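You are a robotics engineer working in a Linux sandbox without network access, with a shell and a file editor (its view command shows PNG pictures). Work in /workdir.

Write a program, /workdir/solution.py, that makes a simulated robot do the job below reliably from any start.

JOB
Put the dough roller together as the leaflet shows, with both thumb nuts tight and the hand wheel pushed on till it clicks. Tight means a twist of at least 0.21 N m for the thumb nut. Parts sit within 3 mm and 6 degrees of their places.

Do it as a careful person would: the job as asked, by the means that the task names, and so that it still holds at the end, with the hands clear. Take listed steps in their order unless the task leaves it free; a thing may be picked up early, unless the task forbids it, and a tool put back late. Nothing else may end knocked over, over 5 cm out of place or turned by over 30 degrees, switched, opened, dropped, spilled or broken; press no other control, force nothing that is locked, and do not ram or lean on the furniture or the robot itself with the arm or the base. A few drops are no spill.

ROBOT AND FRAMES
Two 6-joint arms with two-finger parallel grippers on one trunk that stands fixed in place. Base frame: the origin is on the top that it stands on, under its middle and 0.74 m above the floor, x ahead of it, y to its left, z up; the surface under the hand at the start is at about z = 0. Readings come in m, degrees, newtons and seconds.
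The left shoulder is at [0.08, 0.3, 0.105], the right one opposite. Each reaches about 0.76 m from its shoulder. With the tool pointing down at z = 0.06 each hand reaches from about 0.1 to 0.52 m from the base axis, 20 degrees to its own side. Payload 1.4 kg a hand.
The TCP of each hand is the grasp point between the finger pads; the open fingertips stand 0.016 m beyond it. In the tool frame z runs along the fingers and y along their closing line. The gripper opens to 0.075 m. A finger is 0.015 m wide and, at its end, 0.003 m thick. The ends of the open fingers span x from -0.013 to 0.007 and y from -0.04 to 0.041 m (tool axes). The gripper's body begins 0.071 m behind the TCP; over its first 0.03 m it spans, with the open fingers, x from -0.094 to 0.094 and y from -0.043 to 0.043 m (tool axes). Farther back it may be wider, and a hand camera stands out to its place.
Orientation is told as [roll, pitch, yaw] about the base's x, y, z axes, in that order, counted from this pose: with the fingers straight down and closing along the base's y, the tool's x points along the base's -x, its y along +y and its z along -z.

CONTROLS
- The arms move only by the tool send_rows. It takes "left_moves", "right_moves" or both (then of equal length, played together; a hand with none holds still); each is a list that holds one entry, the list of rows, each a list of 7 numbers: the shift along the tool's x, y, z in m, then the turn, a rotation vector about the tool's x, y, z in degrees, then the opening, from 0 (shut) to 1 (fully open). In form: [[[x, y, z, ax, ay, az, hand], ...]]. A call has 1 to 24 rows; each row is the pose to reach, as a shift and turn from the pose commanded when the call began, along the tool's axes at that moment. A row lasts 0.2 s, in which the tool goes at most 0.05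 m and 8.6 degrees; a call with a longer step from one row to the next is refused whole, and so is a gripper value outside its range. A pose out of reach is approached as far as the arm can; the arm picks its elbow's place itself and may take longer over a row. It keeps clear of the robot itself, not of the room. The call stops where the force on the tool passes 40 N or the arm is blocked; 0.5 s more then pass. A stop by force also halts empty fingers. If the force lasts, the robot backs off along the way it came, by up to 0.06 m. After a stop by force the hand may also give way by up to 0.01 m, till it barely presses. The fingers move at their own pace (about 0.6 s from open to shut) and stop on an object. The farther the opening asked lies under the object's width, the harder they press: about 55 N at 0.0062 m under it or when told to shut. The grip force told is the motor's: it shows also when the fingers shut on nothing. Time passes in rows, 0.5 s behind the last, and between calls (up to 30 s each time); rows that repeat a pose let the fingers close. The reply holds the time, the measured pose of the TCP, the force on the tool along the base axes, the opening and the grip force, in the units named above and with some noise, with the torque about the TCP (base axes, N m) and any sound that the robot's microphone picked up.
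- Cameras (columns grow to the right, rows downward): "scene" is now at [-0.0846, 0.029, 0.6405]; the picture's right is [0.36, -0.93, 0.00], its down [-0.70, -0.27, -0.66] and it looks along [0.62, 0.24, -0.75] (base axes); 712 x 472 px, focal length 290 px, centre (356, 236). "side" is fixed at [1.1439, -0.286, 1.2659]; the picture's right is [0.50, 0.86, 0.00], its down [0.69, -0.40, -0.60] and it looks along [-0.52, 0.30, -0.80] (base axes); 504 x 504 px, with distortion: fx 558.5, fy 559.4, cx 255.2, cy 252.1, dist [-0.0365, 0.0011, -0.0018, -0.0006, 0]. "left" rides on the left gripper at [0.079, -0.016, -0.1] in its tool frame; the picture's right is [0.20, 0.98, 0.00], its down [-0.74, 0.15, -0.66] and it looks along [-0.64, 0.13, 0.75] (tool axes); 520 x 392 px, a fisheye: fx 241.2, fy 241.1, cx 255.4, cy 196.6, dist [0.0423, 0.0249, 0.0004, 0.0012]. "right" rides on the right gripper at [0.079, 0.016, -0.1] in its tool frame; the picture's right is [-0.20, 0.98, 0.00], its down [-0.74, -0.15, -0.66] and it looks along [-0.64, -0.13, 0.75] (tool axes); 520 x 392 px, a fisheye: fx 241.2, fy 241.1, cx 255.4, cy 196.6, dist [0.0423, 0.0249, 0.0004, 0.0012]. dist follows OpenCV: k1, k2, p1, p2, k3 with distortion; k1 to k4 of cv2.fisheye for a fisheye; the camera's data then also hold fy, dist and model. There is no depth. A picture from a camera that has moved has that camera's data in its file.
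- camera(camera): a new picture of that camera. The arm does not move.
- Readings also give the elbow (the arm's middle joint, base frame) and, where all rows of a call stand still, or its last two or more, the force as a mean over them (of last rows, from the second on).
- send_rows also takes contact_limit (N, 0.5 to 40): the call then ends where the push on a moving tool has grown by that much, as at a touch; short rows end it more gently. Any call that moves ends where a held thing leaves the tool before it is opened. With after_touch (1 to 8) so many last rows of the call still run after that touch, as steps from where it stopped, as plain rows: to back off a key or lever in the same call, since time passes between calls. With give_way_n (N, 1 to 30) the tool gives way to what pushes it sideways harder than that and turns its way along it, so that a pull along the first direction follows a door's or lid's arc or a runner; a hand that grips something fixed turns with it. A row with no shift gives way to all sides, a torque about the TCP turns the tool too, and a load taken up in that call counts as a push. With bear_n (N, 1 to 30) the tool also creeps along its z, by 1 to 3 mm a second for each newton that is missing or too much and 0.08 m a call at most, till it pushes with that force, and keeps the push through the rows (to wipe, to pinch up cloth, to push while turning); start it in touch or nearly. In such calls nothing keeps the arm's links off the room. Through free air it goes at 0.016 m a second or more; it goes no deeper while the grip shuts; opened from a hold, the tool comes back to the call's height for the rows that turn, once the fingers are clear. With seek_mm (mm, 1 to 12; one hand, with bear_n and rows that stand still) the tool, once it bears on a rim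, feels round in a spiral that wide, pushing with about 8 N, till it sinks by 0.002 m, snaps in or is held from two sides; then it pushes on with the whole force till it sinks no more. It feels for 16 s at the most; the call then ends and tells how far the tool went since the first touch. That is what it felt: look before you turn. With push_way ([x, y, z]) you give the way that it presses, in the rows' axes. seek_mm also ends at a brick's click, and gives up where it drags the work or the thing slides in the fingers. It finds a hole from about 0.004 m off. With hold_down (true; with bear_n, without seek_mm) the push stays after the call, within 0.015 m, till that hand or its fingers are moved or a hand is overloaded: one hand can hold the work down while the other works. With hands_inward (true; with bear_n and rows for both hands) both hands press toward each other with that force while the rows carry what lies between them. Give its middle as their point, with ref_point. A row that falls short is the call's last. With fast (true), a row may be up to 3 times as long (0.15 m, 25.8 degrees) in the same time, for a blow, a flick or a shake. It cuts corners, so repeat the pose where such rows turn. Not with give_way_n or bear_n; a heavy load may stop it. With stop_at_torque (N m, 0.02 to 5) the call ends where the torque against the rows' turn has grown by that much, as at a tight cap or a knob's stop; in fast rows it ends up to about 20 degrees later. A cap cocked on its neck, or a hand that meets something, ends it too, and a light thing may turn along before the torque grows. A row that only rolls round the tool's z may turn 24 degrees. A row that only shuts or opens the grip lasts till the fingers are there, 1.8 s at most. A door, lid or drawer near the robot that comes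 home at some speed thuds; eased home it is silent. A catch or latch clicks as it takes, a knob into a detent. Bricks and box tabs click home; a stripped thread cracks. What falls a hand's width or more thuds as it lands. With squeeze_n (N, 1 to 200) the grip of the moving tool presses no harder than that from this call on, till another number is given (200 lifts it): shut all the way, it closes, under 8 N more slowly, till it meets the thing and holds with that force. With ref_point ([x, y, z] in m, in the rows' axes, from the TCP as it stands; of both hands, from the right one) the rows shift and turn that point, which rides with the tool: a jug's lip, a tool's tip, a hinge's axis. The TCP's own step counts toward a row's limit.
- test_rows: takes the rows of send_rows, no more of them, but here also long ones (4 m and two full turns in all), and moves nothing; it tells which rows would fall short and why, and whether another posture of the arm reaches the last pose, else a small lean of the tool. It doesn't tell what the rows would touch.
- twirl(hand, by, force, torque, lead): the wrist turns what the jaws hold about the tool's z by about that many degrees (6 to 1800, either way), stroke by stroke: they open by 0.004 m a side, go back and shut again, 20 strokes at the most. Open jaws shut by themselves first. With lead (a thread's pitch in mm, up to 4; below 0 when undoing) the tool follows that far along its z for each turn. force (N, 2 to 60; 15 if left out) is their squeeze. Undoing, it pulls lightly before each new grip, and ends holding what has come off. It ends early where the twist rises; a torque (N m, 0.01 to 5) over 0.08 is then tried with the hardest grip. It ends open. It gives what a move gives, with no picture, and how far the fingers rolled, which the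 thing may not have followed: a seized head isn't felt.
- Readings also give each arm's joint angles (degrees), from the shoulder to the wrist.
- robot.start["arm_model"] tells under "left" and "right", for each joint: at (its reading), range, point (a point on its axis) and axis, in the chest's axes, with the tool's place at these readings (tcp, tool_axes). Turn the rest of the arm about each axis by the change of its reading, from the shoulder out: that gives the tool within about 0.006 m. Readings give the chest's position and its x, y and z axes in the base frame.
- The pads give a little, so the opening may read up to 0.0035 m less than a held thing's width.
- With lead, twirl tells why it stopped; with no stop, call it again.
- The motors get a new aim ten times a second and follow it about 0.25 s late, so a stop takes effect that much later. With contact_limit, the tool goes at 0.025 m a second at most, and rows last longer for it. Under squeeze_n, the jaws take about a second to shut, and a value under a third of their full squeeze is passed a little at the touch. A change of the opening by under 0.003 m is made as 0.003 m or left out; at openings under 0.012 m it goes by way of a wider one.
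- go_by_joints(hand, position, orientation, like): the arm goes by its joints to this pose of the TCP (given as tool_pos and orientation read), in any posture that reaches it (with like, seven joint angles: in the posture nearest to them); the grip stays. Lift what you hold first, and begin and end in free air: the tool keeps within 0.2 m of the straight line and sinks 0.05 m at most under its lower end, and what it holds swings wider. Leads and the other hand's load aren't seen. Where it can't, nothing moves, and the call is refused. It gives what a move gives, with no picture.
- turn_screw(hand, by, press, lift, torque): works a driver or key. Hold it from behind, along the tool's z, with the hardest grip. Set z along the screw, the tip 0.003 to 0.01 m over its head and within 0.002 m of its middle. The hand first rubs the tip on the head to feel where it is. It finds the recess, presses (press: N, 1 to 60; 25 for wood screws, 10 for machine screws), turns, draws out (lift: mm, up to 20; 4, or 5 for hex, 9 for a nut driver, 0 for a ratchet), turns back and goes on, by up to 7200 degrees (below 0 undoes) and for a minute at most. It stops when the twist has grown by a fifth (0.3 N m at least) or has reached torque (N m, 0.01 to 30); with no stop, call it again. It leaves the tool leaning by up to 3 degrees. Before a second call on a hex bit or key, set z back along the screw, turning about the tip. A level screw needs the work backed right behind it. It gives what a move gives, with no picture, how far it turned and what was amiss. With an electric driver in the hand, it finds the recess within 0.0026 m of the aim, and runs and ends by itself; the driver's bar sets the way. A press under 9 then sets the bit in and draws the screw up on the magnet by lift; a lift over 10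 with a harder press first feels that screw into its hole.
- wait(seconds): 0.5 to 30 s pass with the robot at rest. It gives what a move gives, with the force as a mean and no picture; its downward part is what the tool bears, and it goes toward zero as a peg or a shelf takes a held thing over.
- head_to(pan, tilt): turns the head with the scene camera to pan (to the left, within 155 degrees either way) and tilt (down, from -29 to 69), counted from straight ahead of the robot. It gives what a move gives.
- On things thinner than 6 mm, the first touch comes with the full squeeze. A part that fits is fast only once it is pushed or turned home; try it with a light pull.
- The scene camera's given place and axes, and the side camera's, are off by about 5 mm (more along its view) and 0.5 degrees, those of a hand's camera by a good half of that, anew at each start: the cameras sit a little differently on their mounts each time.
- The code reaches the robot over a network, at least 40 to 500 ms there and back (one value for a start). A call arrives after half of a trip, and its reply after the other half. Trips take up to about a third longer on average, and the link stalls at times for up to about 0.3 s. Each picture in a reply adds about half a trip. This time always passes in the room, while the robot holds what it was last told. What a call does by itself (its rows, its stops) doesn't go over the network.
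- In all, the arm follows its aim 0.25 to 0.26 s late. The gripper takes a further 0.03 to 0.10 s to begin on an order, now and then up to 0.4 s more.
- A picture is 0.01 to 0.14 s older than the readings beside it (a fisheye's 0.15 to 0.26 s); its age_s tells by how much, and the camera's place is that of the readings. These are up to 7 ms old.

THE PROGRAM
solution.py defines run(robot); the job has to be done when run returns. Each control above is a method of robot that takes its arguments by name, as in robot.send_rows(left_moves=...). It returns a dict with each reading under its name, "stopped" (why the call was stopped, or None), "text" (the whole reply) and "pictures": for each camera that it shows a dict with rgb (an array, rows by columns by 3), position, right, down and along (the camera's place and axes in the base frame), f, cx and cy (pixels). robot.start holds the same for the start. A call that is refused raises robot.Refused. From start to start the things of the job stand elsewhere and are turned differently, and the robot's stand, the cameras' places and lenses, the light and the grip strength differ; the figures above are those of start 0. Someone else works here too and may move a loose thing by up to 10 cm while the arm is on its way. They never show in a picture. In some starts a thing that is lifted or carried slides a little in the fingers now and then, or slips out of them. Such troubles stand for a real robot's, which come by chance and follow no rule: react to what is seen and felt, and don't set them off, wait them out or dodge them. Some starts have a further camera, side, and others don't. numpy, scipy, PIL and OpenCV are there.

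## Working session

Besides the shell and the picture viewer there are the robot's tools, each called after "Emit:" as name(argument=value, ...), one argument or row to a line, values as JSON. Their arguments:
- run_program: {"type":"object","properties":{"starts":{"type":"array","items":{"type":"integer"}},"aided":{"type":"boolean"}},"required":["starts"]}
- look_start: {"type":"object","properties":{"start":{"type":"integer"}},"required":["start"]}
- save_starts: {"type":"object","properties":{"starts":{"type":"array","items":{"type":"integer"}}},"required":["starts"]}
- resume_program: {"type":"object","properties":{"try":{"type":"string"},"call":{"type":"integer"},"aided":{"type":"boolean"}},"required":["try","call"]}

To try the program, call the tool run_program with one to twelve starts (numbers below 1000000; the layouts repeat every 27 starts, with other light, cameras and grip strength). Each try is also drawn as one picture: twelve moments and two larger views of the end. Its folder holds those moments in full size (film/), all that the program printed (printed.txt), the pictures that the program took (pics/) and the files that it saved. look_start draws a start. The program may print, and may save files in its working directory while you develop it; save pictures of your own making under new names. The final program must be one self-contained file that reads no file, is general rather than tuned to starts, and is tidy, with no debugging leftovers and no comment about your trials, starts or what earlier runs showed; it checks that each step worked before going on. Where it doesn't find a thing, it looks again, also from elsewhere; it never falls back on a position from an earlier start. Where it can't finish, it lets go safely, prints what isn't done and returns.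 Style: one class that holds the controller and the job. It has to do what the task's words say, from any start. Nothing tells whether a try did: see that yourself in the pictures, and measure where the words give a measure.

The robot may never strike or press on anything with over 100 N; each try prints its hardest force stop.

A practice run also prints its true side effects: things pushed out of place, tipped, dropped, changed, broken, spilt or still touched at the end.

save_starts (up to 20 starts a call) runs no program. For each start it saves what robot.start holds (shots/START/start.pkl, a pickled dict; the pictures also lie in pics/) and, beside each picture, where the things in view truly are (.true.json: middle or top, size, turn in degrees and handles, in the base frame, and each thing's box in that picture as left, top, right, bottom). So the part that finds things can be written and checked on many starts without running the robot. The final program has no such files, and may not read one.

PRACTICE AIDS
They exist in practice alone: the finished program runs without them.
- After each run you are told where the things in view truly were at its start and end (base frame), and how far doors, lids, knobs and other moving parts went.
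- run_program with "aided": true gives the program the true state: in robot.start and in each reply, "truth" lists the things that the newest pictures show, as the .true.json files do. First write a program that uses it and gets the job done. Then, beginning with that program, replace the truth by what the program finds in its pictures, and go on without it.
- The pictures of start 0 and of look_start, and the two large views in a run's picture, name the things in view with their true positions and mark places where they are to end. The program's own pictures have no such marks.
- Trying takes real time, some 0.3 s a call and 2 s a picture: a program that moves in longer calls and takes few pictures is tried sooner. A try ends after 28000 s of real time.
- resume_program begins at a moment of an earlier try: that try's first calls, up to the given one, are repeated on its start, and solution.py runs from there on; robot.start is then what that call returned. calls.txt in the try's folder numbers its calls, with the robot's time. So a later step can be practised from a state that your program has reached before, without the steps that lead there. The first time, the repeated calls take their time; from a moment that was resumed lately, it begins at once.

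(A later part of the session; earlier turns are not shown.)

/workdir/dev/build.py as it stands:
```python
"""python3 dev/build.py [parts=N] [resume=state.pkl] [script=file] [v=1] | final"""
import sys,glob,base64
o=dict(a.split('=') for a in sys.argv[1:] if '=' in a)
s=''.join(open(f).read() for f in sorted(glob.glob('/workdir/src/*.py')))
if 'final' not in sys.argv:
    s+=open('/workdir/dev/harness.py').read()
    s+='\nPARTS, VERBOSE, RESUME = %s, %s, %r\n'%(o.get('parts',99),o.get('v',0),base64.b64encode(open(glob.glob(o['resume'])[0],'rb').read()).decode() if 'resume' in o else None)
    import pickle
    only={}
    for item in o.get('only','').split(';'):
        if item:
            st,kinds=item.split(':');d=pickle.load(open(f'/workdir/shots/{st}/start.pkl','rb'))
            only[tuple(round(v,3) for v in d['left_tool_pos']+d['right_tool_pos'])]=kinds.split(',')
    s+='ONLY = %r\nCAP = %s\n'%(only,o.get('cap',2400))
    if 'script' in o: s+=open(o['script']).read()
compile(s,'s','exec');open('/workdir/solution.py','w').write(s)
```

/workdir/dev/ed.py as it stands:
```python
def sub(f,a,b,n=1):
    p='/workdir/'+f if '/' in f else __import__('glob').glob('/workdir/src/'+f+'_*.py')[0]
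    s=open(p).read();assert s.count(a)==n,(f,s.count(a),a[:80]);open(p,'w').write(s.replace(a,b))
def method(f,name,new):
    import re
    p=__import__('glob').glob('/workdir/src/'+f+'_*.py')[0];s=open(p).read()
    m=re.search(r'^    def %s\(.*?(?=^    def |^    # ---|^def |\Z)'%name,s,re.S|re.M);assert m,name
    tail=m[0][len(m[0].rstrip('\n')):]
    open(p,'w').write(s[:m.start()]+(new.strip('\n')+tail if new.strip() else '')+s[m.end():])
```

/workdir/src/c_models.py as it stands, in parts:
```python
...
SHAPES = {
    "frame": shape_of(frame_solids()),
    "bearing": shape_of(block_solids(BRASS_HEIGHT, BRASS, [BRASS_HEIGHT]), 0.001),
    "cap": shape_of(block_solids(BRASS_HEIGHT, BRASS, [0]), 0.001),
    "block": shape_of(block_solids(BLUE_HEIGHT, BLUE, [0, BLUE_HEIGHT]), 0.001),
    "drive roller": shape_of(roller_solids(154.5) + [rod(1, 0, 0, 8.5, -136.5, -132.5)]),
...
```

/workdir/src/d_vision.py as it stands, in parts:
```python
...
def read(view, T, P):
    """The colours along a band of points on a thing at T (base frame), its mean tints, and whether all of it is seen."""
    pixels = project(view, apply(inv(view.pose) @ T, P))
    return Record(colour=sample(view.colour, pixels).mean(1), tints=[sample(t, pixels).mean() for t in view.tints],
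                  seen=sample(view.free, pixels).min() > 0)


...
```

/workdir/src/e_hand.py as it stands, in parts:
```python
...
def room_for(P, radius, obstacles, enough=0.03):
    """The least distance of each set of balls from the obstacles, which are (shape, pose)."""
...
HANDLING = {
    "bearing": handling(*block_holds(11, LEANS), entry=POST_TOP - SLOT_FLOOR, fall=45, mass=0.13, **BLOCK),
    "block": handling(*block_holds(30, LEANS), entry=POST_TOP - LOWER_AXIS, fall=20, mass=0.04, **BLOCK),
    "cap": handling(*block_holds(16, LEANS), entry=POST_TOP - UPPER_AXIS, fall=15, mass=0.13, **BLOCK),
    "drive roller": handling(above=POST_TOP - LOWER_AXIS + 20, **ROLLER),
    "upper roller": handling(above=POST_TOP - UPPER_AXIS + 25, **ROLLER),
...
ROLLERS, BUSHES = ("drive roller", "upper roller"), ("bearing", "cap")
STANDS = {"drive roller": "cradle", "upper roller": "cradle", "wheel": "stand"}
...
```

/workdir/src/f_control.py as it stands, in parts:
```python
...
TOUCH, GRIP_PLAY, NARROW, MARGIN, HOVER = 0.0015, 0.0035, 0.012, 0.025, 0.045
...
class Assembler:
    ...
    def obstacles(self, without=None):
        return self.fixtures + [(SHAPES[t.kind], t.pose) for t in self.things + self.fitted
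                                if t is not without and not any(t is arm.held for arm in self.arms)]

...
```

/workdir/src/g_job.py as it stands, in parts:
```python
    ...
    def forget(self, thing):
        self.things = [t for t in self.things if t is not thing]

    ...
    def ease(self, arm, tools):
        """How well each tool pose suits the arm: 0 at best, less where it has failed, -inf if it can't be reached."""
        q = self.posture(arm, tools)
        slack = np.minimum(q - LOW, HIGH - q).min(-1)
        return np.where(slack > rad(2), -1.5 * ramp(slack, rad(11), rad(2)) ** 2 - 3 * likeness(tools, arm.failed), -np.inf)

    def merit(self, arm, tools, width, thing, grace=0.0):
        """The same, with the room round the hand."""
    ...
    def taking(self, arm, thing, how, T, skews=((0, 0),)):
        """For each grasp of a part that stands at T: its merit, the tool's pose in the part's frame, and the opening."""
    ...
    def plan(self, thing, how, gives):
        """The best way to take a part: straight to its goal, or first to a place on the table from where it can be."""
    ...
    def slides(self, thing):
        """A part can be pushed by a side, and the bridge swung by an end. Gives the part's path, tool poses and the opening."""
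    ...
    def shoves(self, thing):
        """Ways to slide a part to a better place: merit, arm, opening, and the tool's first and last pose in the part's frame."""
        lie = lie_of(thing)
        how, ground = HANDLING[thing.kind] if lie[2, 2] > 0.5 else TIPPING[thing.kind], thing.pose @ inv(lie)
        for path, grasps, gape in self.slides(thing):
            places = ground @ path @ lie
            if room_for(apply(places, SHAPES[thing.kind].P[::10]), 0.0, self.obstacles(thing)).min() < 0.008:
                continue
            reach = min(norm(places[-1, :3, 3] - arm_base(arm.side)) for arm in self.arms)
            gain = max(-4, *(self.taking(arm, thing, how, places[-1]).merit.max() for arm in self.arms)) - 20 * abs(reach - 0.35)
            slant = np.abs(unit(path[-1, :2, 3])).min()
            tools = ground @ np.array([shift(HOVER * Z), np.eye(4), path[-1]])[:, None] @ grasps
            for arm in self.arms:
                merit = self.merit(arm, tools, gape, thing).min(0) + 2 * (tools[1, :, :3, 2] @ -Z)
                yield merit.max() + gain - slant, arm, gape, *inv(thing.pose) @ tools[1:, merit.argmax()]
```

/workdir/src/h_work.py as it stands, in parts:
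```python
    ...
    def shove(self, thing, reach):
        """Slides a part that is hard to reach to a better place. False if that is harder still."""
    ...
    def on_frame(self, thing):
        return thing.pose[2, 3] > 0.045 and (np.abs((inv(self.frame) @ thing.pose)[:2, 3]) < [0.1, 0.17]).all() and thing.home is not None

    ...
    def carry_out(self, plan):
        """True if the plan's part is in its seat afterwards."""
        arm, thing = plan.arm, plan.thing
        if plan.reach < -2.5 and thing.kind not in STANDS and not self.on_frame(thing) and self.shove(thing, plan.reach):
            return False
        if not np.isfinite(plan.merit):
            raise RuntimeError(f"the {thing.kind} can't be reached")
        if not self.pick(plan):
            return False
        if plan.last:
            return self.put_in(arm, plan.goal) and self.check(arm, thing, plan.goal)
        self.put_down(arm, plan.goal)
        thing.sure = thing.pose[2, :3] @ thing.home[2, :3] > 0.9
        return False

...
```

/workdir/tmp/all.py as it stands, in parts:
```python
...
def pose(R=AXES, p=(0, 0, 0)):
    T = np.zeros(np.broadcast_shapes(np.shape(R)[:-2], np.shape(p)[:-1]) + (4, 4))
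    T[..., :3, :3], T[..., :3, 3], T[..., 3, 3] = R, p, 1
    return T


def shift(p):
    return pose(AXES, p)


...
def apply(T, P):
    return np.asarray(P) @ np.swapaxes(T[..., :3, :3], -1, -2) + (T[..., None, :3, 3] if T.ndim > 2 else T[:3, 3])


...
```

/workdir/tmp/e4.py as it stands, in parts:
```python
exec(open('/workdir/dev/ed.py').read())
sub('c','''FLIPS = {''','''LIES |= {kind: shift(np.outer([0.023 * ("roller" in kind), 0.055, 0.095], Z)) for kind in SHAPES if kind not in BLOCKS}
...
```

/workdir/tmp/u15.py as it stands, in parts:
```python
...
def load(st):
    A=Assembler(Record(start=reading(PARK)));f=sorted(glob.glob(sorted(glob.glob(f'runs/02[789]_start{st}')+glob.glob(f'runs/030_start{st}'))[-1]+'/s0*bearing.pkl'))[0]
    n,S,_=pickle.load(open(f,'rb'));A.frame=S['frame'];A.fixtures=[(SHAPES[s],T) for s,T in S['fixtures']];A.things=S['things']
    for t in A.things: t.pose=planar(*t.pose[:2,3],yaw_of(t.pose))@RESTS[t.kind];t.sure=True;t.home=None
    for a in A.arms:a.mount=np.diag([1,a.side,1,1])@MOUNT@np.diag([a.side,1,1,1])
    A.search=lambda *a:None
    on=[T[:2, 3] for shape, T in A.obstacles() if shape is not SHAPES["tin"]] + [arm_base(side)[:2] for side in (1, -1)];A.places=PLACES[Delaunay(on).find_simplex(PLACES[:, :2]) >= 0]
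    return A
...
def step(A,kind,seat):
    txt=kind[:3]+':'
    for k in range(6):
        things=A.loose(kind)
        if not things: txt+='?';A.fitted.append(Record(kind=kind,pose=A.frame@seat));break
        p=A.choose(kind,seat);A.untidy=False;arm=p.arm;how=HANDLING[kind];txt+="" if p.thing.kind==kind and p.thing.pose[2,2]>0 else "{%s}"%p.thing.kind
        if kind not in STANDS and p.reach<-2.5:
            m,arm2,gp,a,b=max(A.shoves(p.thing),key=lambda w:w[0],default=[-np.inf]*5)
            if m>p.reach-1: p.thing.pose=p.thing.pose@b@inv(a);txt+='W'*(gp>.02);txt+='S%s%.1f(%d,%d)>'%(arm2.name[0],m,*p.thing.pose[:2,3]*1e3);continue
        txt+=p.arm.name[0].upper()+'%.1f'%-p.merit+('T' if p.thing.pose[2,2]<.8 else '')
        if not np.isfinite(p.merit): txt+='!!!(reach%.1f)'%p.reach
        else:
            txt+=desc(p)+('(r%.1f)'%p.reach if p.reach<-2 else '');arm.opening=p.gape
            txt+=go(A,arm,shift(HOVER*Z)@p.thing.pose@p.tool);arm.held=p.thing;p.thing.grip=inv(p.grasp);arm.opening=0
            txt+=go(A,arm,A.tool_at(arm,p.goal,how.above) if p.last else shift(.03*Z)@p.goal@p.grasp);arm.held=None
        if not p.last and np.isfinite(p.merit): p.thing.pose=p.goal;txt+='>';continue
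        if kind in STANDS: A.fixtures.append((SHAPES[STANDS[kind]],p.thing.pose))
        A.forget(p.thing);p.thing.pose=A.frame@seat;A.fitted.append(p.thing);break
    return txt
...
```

```bash
cd /workdir && cat > tmp/w8.py <<'E'
__name__='x'
exec(open('/workdir/tmp/u15.py').read())
A=load(19)
for t in list(A.things):
    if t.kind in ROLLERS: A.fixtures.append((SHAPES['cradle'],t.pose));A.forget(t)
thing=next(t for t in A.things if t.kind=='bridge');arm=A.arms[0];how=HANDLING['bridge']
for path,grasps,gape in A.slides(thing):
    places=thing.pose@path
    tools=thing.pose@np.array([shift(HOVER * Z), np.eye(4), path[-1]])[:, None] @ grasps
    m=A.merit(arm,tools,gape,thing)
    print(gape,places[-1,:2,3]*1e3,room_for(apply(places, SHAPES[thing.kind].P[::10]), 0.0, A.obstacles(thing))*1e3,m.max(1),m.min(0).max(),A.ease(arm,tools).max(1),A.taking(arm,thing,how,places[-1],how.skews).merit.max())
E
python3 tmp/w8.py
```

```text
0.012 [719.2695 541.2   ] [26.8749 30.     30.    ] [-0.     -0.0819    -inf] -inf [ -0.  -0. -inf] -inf
0.012 [698.3921 560.0635] [29.4267 30.     30.    ] [-0.     -0.0819 -0.4958] -0.49577876053622 [-0. -0. -0.] -inf
0.012 [730.2187 515.2806] [21.0658 30.     30.    ] [-0.     -0.0819    -inf] -inf [ -0.  -0. -inf] -inf
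0.012 [628.6327 556.5286] [19.3842 29.276  30.    ] [   -inf    -inf -0.4958] -inf [-inf -inf  -0.] -inf
0.012 [609.7691 535.6512] [11.1112 12.7301 14.7537] [   -inf    -inf -0.1561] -inf [-inf -inf  -0.] -2.193168809981222
0.012 [654.552  567.4778] [25.8036 30.     30.    ] [-inf -inf -inf] -inf [-inf -inf -inf] -inf
0.012 [613.3041 465.8917] [-0.5 -2.  -2. ] [   -inf -0.81   -0.0819] -inf [   -inf -0.3143 -0.    ] -1.0191090342191862
0.012 [634.1815 447.0282] [-0.5    -2.     -5.7422] [   -inf -0.81   -0.0819] -inf [   -inf -0.3143 -0.    ] -1.2009199250188107
0.012 [602.3548 491.8111] [-0.5 -2.  -2. ] [   -inf -0.81   -0.0819] -inf [   -inf -0.3143 -0.    ] -1.0615745492558812
0.012 [703.9409 450.5631] [-0.3995 -3.7562  9.8511] [-0.     -0.0819 -0.0819] -0.08191410057263115 [-0. -0. -0.] -inf
0.012 [722.8045 471.4405] [ 7.8735 12.0182 23.2518] [-0.     -0.0819 -0.4958] -0.4957787605346751 [-0. -0. -0.] -inf
0.012 [678.0215 439.6139] [-0.7601 -3.2828 -2.9716] [-0.     -0.0819 -0.0819] -0.08191410057267544 [-0. -0. -0.] -2.2009199250188107
0.04 [722.5665 524.4771] [12.0664 15.7458 20.4186] [-0.     -0.3013    -inf] -inf [ -0.  -0. -inf] -inf
0.04 [628.0127 457.279 ] [8.1019 7.9371 7.5657] [-0.     -0.3013 -0.1306] -1.032795526684603 [-0. -0. -0.] -0.06598437127416559
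0.04 [610.0071 482.6146] [-2. -2. -2.] [-inf -inf -inf] -inf [-inf -inf  -0.] -1.8689714551851915
0.04 [704.5608 549.8127] [30. 30. 30.] [-inf -inf -inf] -inf [-inf -inf -inf] -2.283939925593865
```

```bash
cd /workdir && python3 - <<'E'
exec(open('/workdir/dev/ed.py').read())
sub('g','self.obstacles(thing)).min() < 0.008:','self.obstacles(thing)).min() < 0.004:')
sub('h','''        if plan.reach < -2.5 and thing.kind not in STANDS and not self.on_frame(thing) and self.shove(thing, plan.reach):
''','''        hard = plan.reach < (-2.5 if thing.kind in ("plate", "bridge") else -4.5)
        if hard and thing.kind not in STANDS and not self.on_frame(thing) and self.shove(thing, plan.reach):
''')
sub('tmp/u15.py','if kind not in STANDS and p.reach<-2.5:','if kind not in STANDS and p.reach<(-2.5 if kind in ("plate","bridge") else -4.5):')
E
python3 tmp/u15.py 19; python3 dev/build.py cap=3200
```

```text
19 55s bea:L2.9[ROUTE 2]*>L0.8 bea:L5.3k18(r-3.0)>L0.7 dri:L1.4 blo:R2.3**>L0.7[ROUTE 6] blo:L3.1y-9>L0.4 upp:L0.9 cap:L3.2 cap:R4.0k15y9(r-2.0)>L0.4 bri:WSl-4.5(628,457)>L3.8>R1.9 nut:L0.5 nut:Sr-7.8(-17,-223)>R3.2k14*[ROUTE -2]>L0.0 pla:R2.0y20 pla:L0.5 whe:L4.5y-26
```

Emit:
run_program(
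  starts=[54,55,56,57,58,59,61,62,66,67,68,73],
)

```text
start 54: the program ran to its end; ended at 1885 s after 752 calls; force stops 0; side effects: none; picture: runs/032_start54/film.png
truly, at the start (base frame, m): 
truly, at the end (base frame, m): bronze bush middle [0.385, 0.376, 0.06], turned 94.0 degrees; bronze bush middle [0.385, 0.376, 0.127], turned -86.0 degrees; gap block middle [0.399, 0.145, 0.094], turned 93.0 degrees; bronze bush middle [0.399, 0.145, 0.06], turned -87.0 degrees; bronze bush middle [0.399, 0.145, 0.127], turned -86.0 degrees; gap block middle [0.385, 0.376, 0.094], turned -86.0 degrees; long roller middle [0.392, 0.256, 0.069], turned 3.0 degrees; short roller middle [0.392, 0.267, 0.116], turned 3.0 degrees; top bridge middle [0.392, 0.26, 0.149], turned 94.0 degrees; feed board middle [0.461, 0.264, 0.084], turned 94.0 degrees; feed board middle [0.324, 0.256, 0.084], turned -86.0 degrees; thumb nut middle [0.428, 0.147, 0.155], turned 85.0 degrees; thumb nut middle [0.413, 0.377, 0.155], turned 172.0 degrees; hand wheel middle [0.402, 0.103, 0.069], turned 3.0 degrees; roller rest middle [0.23, 0.507, 0.011], turned -82.0 degrees
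 437 tighten 0.49
 629 tighten 0.49
 727 PUSH wheel [   0. -156.   70.]
 746 TEXT send_rows heard: snap

start 55: the program ran to its end; ended at 1829 s after 789 calls; force stops 0; side effects: none; picture: runs/032_start55/film.png
truly, at the start (base frame, m): 
truly, at the end (base frame, m): bronze bush middle [0.391, 0.067, 0.06], turned -91.0 degrees; bronze bush middle [0.396, 0.299, 0.127], turned -91.0 degrees; gap block middle [0.391, 0.068, 0.094], turned -92.0 degrees; bronze bush middle [0.397, 0.299, 0.06], turned -91.0 degrees; bronze bush middle [0.391, 0.068, 0.127], turned -91.0 degrees; gap block middle [0.396, 0.299, 0.094], turned 89.0 degrees; long roller middle [0.394, 0.179, 0.069], turned -1.0 degrees; short roller middle [0.394, 0.187, 0.116], turned -1.0 degrees; top bridge middle [0.394, 0.183, 0.149], turned 88.0 degrees; feed board middle [0.462, 0.182, 0.084], turned -91.0 degrees; feed board middle [0.325, 0.184, 0.084], turned 89.0 degrees; thumb nut middle [0.424, 0.297, 0.155], turned 27.0 degrees; thumb nut middle [0.42, 0.067, 0.155], turned 100.0 degrees; hand wheel middle [0.39, 0.025, 0.069], turned -1.0 degrees; roller rest middle [0.302, 0.448, 0.011], turned -71.0 degrees
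 478 tighten 0.58
 637 tighten 0.52
 685 HUNT plate [544.68 -71.57  -2.33]
 766 PUSH wheel [   0. -156.   70.]
 783 TEXT send_rows heard: snap

start 56: the program ran to its end; ended at 1637 s after 635 calls; force stops 0; side effects: none; picture: runs/032_start56/film.png
truly, at the start (base frame, m): 
truly, at the end (base frame, m): bronze bush middle [0.311, 0.361, 0.06], turned 101.0 degrees; bronze bush middle [0.311, 0.361, 0.127], turned -80.0 degrees; gap block middle [0.31, 0.361, 0.094], turned 100.0 degrees; bronze bush middle [0.408, -0.205, 0.01], turned -89.0 degrees; gap block middle [0.352, 0.134, 0.094], turned -79.0 degrees; long roller middle [0.333, 0.241, 0.069], turned 10.0 degrees; short roller middle [0.33, 0.254, 0.116], turned 10.0 degrees; top bridge middle [0.135, 0.715, 0.011], turned 156.0 degrees; feed board middle [0.323, 0.041, 0.006], turned 5.0 degrees; feed board middle [0.615, -0.054, 0.006], turned -180.0 degrees; thumb nut middle [0.515, 0.083, 0.009], turned 12.0 degrees; thumb nut middle [0.623, 0.131, 0.009], turned -102.0 degrees; hand wheel middle [0.433, -0.095, 0.052], turned -173.0 degrees; roller rest middle [0.135, 0.503, 0.011], turned -89.0 degrees; dough roller leaflet middle [0.528, 0.428, 0.133], turned -76.0 degrees
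  29 STOPPED send_rows stopped in row 6 (left hand): the held thing left the tool; the commanded pose is now the measured one
  31 LOST bearing w 0.0 at [208.14 -82.04  67.45]
  32 HUNT bearing [210.62 -82.73  43.89]
 213 HUNT block [171.4 167.2   0. ]
 329 HUNT cap [307.5  -36.97  -3.64]
 342 HUNT cap [214.96 -97.34   8.17]
 626 STOPPED send_rows stopped in row 6 (right hand): the held thing left the tool; the commanded pose is now the measured one
 626 TEXT send_rows heard: thud
 628 LOST cap w 0.0 at [ 358.09 -218.17  110.11]
 629 HUNT cap [ 360.5  -224.3   111.31]
Stopped: the cap couldn't be put in. Not done: cap, bridge, nut, nut, plate, plate, wheel.

start 57: the program ran to its end; ended at 1744 s after 798 calls; force stops 0; side effects: none; picture: runs/032_start57/film.png
truly, at the start (base frame, m): 
truly, at the end (base frame, m): bronze bush middle [0.408, 0.093, 0.06], turned -84.0 degrees; bronze bush middle [0.385, 0.322, 0.127], turned 97.0 degrees; gap block middle [0.408, 0.092, 0.094], turned -84.0 degrees; bronze bush middle [0.384, 0.322, 0.06], turned 96.0 degrees; bronze bush middle [0.408, 0.093, 0.127], turned -84.0 degrees; gap block middle [0.385, 0.322, 0.094], turned 96.0 degrees; long roller middle [0.397, 0.203, 0.069], turned 6.0 degrees; short roller middle [0.396, 0.212, 0.116], turned 6.0 degrees; top bridge middle [0.397, 0.207, 0.149], turned -84.0 degrees; feed board middle [0.464, 0.214, 0.084], turned -84.0 degrees; feed board middle [0.328, 0.199, 0.084], turned 96.0 degrees; thumb nut middle [0.436, 0.095, 0.155], turned 114.0 degrees; thumb nut middle [0.412, 0.324, 0.155], turned -82.0 degrees; hand wheel middle [0.413, 0.05, 0.069], turned 6.0 degrees; roller rest middle [0.341, 0.443, 0.011], turned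 -89.0 degrees
 124 STOPPED send_rows stopped in row 7 (left hand): the held thing left the tool; the commanded pose is now the measured one
 126 LOST block w 0.0 at [174.95  46.22  87.86]
 127 HUNT block [174.67  42.66  45.49]
 483 tighten 0.5
 662 tighten 0.64
 774 PUSH wheel [   0. -156.   70.]
 791 TEXT send_rows heard: snap

start 58: the program ran to its end; ended at 1536 s after 710 calls; force stops 0; side effects: none; picture: runs/032_start58/film.png
truly, at the start (base frame, m): 
truly, at the end (base frame, m): bronze bush middle [0.411, 0.076, 0.06], turned 95.0 degrees; bronze bush middle [0.411, 0.077, 0.127], turned -85.0 degrees; gap block middle [0.412, 0.076, 0.094], turned 95.0 degrees; bronze bush middle [0.392, 0.306, 0.06], turned -85.0 degrees; bronze bush middle [0.393, 0.306, 0.127], turned -85.0 degrees; gap block middle [0.393, 0.306, 0.094], turned 95.0 degrees; long roller middle [0.402, 0.187, 0.069], turned 5.0 degrees; short roller middle [0.402, 0.198, 0.116], turned 5.0 degrees; top bridge middle [0.402, 0.19, 0.149], turned 95.0 degrees; feed board middle [0.47, 0.196, 0.084], turned -85.0 degrees; feed board middle [0.334, 0.186, 0.084], turned 94.0 degrees; thumb nut middle [0.421, 0.308, 0.155], turned 82.0 degrees; thumb nut middle [0.439, 0.078, 0.155], turned 49.0 degrees; hand wheel middle [0.415, 0.034, 0.069], turned 5.0 degrees; roller rest middle [0.361, 0.447, 0.011], turned -84.0 degrees
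 437 tighten 0.54
 609 tighten 0.52
 686 PUSH wheel [   0. -156.   70.]
 704 TEXT send_rows heard: snap

start 59: the program ran to its end; ended at 1924 s after 728 calls; force stops 0; side effects: none; picture: runs/032_start59/film.png
truly, at the start (base frame, m): 
truly, at the end (base frame, m): bronze bush middle [0.296, 0.364, 0.06], turned 102.0 degrees; bronze bush middle [0.296, 0.364, 0.127], turned -78.0 degrees; gap block middle [0.297, 0.364, 0.094], turned -78.0 degrees; bronze bush middle [0.345, 0.138, 0.06], turned 102.0 degrees; bronze bush middle [0.345, 0.139, 0.127], turned 102.0 degrees; gap block middle [0.346, 0.138, 0.094], turned -78.0 degrees; long roller middle [0.322, 0.247, 0.069], turned 12.0 degrees; short roller middle [0.32, 0.258, 0.116], turned 12.0 degrees; top bridge middle [0.321, 0.251, 0.149], turned 102.0 degrees; feed board middle [0.387, 0.265, 0.084], turned -78.0 degrees; feed board middle [0.255, 0.237, 0.084], turned -78.0 degrees; thumb nut middle [0.373, 0.145, 0.155], turned 37.0 degrees; thumb nut middle [0.324, 0.369, 0.155], turned -16.0 degrees; hand wheel middle [0.355, 0.097, 0.069], turned 12.0 degrees; roller rest middle [0.154, 0.537, 0.011], turned -54.0 degrees; dough roller leaflet middle [0.485, 0.526, 0.133], turned -78.0 degrees
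 442 STOPPED send_rows stopped in row 14 (left hand): the held thing left the tool; the commanded pose is now the measured one
 466 tighten 0.51
 619 tighten 0.5
 706 PUSH wheel [   0. -156.   70.]
 722 TEXT send_rows heard: snap

start 61: the program ran to its end; ended at 2154 s after 785 calls; force stops 0; side effects: none; picture: runs/032_start61/film.png
truly, at the start (base frame, m): 
truly, at the end (base frame, m): bronze bush middle [0.452, 0.212, 0.06], turned 83.0 degrees; bronze bush middle [0.452, 0.212, 0.127], turned -97.0 degrees; gap block middle [0.452, 0.212, 0.094], turned 83.0 degrees; bronze bush middle [0.424, -0.017, 0.06], turned -97.0 degrees; bronze bush middle [0.424, -0.018, 0.127], turned -97.0 degrees; gap block middle [0.424, -0.017, 0.094], turned -97.0 degrees; long roller middle [0.438, 0.093, 0.069], turned -7.0 degrees; short roller middle [0.439, 0.103, 0.116], turned -7.0 degrees; top bridge middle [0.438, 0.096, 0.149], turned -97.0 degrees; feed board middle [0.507, 0.089, 0.084], turned -97.0 degrees; feed board middle [0.37, 0.105, 0.084], turned 83.0 degrees; thumb nut middle [0.48, 0.208, 0.155], turned -160.0 degrees; thumb nut middle [0.453, -0.021, 0.155], turned -134.0 degrees; hand wheel middle [0.42, -0.06, 0.069], turned -7.0 degrees; roller rest middle [0.385, 0.367, 0.011], turned -83.0 degrees
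 441 tighten 0.56
 612 tighten 0.48
 763 PUSH wheel [   0. -156.   70.]
 779 TEXT send_rows heard: snap

start 62: the program ran to its end; ended at 1688 s after 829 calls; force stops 0; side effects: none; picture: runs/032_start62/film.png
truly, at the start (base frame, m): 
truly, at the end (base frame, m): bronze bush middle [0.453, 0.201, 0.06], turned -97.0 degrees; bronze bush middle [0.453, 0.201, 0.127], turned -97.0 degrees; gap block middle [0.424, -0.028, 0.094], turned -97.0 degrees; gap block middle [0.453, 0.201, 0.094], turned 83.0 degrees; long roller middle [0.439, 0.083, 0.069], turned -7.0 degrees; short roller middle [0.44, 0.093, 0.116], turned -7.0 degrees; top bridge middle [0.439, 0.087, 0.149], turned -97.0 degrees; feed board middle [0.506, 0.078, 0.084], turned 83.0 degrees; feed board middle [0.372, 0.095, 0.084], turned -97.0 degrees; thumb nut middle [0.481, 0.197, 0.155], turned 168.0 degrees; thumb nut middle [0.452, -0.031, 0.155], turned -40.0 degrees; hand wheel middle [0.419, -0.07, 0.069], turned -7.0 degrees; roller rest middle [0.383, 0.421, 0.011], turned -80.0 degrees
 482 tighten 0.37
 501 tighten 0.69
 507 HUNT nut [ 310.56 -320.31    0.  ]
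 674 tighten -0.04000000000000001
 717 tighten 0.65
 810 PUSH wheel [   0. -156.   70.]
 823 TEXT send_rows heard: snap

start 66: the program ran to its end; ended at 1940 s after 880 calls; force stops 0; side effects: none; picture: runs/032_start66/film.png
truly, at the start (base frame, m): 
truly, at the end (base frame, m): bronze bush middle [0.372, 0.345, 0.06], turned -81.0 degrees; bronze bush middle [0.372, 0.345, 0.127], turned -81.0 degrees; gap block middle [0.372, 0.345, 0.094], turned 99.0 degrees; bronze bush middle [0.409, 0.116, 0.06], turned 99.0 degrees; bronze bush middle [0.409, 0.118, 0.127], turned -80.0 degrees; gap block middle [0.409, 0.116, 0.094], turned 99.0 degrees; long roller middle [0.391, 0.227, 0.069], turned 9.0 degrees; short roller middle [0.39, 0.237, 0.116], turned 9.0 degrees; top bridge middle [0.391, 0.231, 0.149], turned 99.0 degrees; feed board middle [0.457, 0.242, 0.084], turned -81.0 degrees; feed board middle [0.323, 0.219, 0.084], turned -80.0 degrees; thumb nut middle [0.4, 0.349, 0.155], turned -81.0 degrees; thumb nut middle [0.437, 0.122, 0.155], turned -12.0 degrees; hand wheel middle [0.416, 0.075, 0.069], turned 9.0 degrees; roller rest middle [0.26, 0.505, 0.011], turned -73.0 degrees
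 124 HUNT block [243.83 176.4   -0.38]
 326 HUNT bridge [249.7  723.59   0.  ]
 542 tighten 0.5
 697 tighten -0.04000000000000001
 746 tighten 0.6
 856 PUSH wheel [   0. -156.   70.]
 874 TEXT send_rows heard: snap

start 67: the program ran to its end; ended at 1990 s after 818 calls; force stops 0; side effects: none; picture: runs/032_start67/film.png
truly, at the start (base frame, m): 
truly, at the end (base frame, m): bronze bush middle [0.453, 0.189, 0.06], turned 78.0 degrees; bronze bush middle [0.454, 0.189, 0.127], turned -102.0 degrees; gap block middle [0.454, 0.189, 0.094], turned 78.0 degrees; bronze bush middle [0.404, -0.037, 0.06], turned -102.0 degrees; bronze bush middle [0.404, -0.036, 0.127], turned 78.0 degrees; gap block middle [0.404, -0.036, 0.094], turned -103.0 degrees; long roller middle [0.428, 0.072, 0.069], turned -12.0 degrees; short roller middle [0.43, 0.083, 0.116], turned -13.0 degrees; top bridge middle [0.429, 0.076, 0.149], turned -102.0 degrees; feed board middle [0.495, 0.061, 0.084], turned 78.0 degrees; feed board middle [0.362, 0.091, 0.084], turned 78.0 degrees; thumb nut middle [0.432, -0.042, 0.155], turned 29.0 degrees; thumb nut middle [0.481, 0.182, 0.155], turned 13.0 degrees; hand wheel middle [0.396, -0.078, 0.069], turned -12.0 degrees; roller rest middle [0.433, 0.369, 0.011], turned -95.0 degrees
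 508 tighten 0.54
 694 tighten 0.63
 796 PUSH wheel [   0. -156.   70.]
 812 TEXT send_rows heard: snap

start 68: the program ran to its end; ended at 1741 s after 711 calls; force stops 0; side effects: none; picture: runs/032_start68/film.png
truly, at the start (base frame, m): 
truly, at the end (base frame, m): bronze bush middle [0.363, 0.142, 0.06], turned 97.0 degrees; bronze bush middle [0.363, 0.143, 0.127], turned -83.0 degrees; gap block middle [0.363, 0.143, 0.094], turned -83.0 degrees; bronze bush middle [0.334, 0.372, 0.06], turned -83.0 degrees; bronze bush middle [0.334, 0.372, 0.127], turned -83.0 degrees; gap block middle [0.334, 0.372, 0.094], turned 97.0 degrees; long roller middle [0.349, 0.253, 0.069], turned 7.0 degrees; short roller middle [0.348, 0.263, 0.116], turned 7.0 degrees; top bridge middle [0.348, 0.257, 0.149], turned -83.0 degrees; feed board middle [0.416, 0.266, 0.084], turned -83.0 degrees; feed board middle [0.281, 0.247, 0.084], turned 97.0 degrees; thumb nut middle [0.391, 0.146, 0.155], turned -46.0 degrees; thumb nut middle [0.362, 0.374, 0.155], turned 170.0 degrees; hand wheel middle [0.368, 0.1, 0.069], turned 7.0 degrees; roller rest middle [0.168, 0.492, 0.011], turned -77.0 degrees
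 409 tighten 0.59
 594 tighten 0.65
 686 PUSH wheel [   0. -156.   70.]
 704 TEXT send_rows heard: snap

start 73: the program ran to its end; ended at 2366 s after 951 calls; force stops 0; side effects: none; picture: runs/032_start73/film.png
truly, at the start (base frame, m): 
truly, at the end (base frame, m): bronze bush middle [0.486, 0.187, 0.06], turned -134.0 degrees; bronze bush middle [0.487, 0.186, 0.127], turned -134.0 degrees; gap block middle [0.486, 0.187, 0.094], turned 46.0 degrees; bronze bush middle [0.327, 0.02, 0.06], turned 46.0 degrees; bronze bush middle [0.327, 0.019, 0.127], turned 47.0 degrees; gap block middle [0.327, 0.019, 0.094], turned 46.0 degrees; long roller middle [0.404, 0.1, 0.069], turned -44.0 degrees; short roller middle [0.41, 0.107, 0.116], turned -44.0 degrees; top bridge middle [0.406, 0.103, 0.149], turned -134.0 degrees; feed board middle [0.357, 0.151, 0.084], turned -134.0 degrees; feed board middle [0.456, 0.056, 0.084], turned 46.0 degrees; thumb nut middle [0.347, 0.001, 0.155], turned -33.0 degrees; thumb nut middle [0.506, 0.166, 0.155], turned -120.0 degrees; hand wheel middle [0.298, -0.012, 0.069], turned -44.0 degrees; flour tin middle [0.23, -0.435, 0.091], turned -134.0 degrees; semolina tin middle [0.412, -0.582, 0.091], turned 46.0 degrees
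 281 HUNT cap [ 113.57 -177.94   -0.22]
 342 HUNT bridge [619.01 463.2   -0.42]
 553 STOPPED send_rows stopped in row 17 (left hand): the held thing left the tool; the commanded pose is now the measured one
 571 tighten 0.48
 755 tighten 0.73
 870 PUSH wheel [   0. -156.   70.]
 897 STOPPED send_rows stopped in row 19 (right hand): the arm was blocked (hand on something outside); the commanded pose is now the measured one
 901 PUSH wheel [   0. -156.   70.]
 925 PUSH wheel [   0. -156.   70.]
 944 TEXT send_rows heard: snap
```

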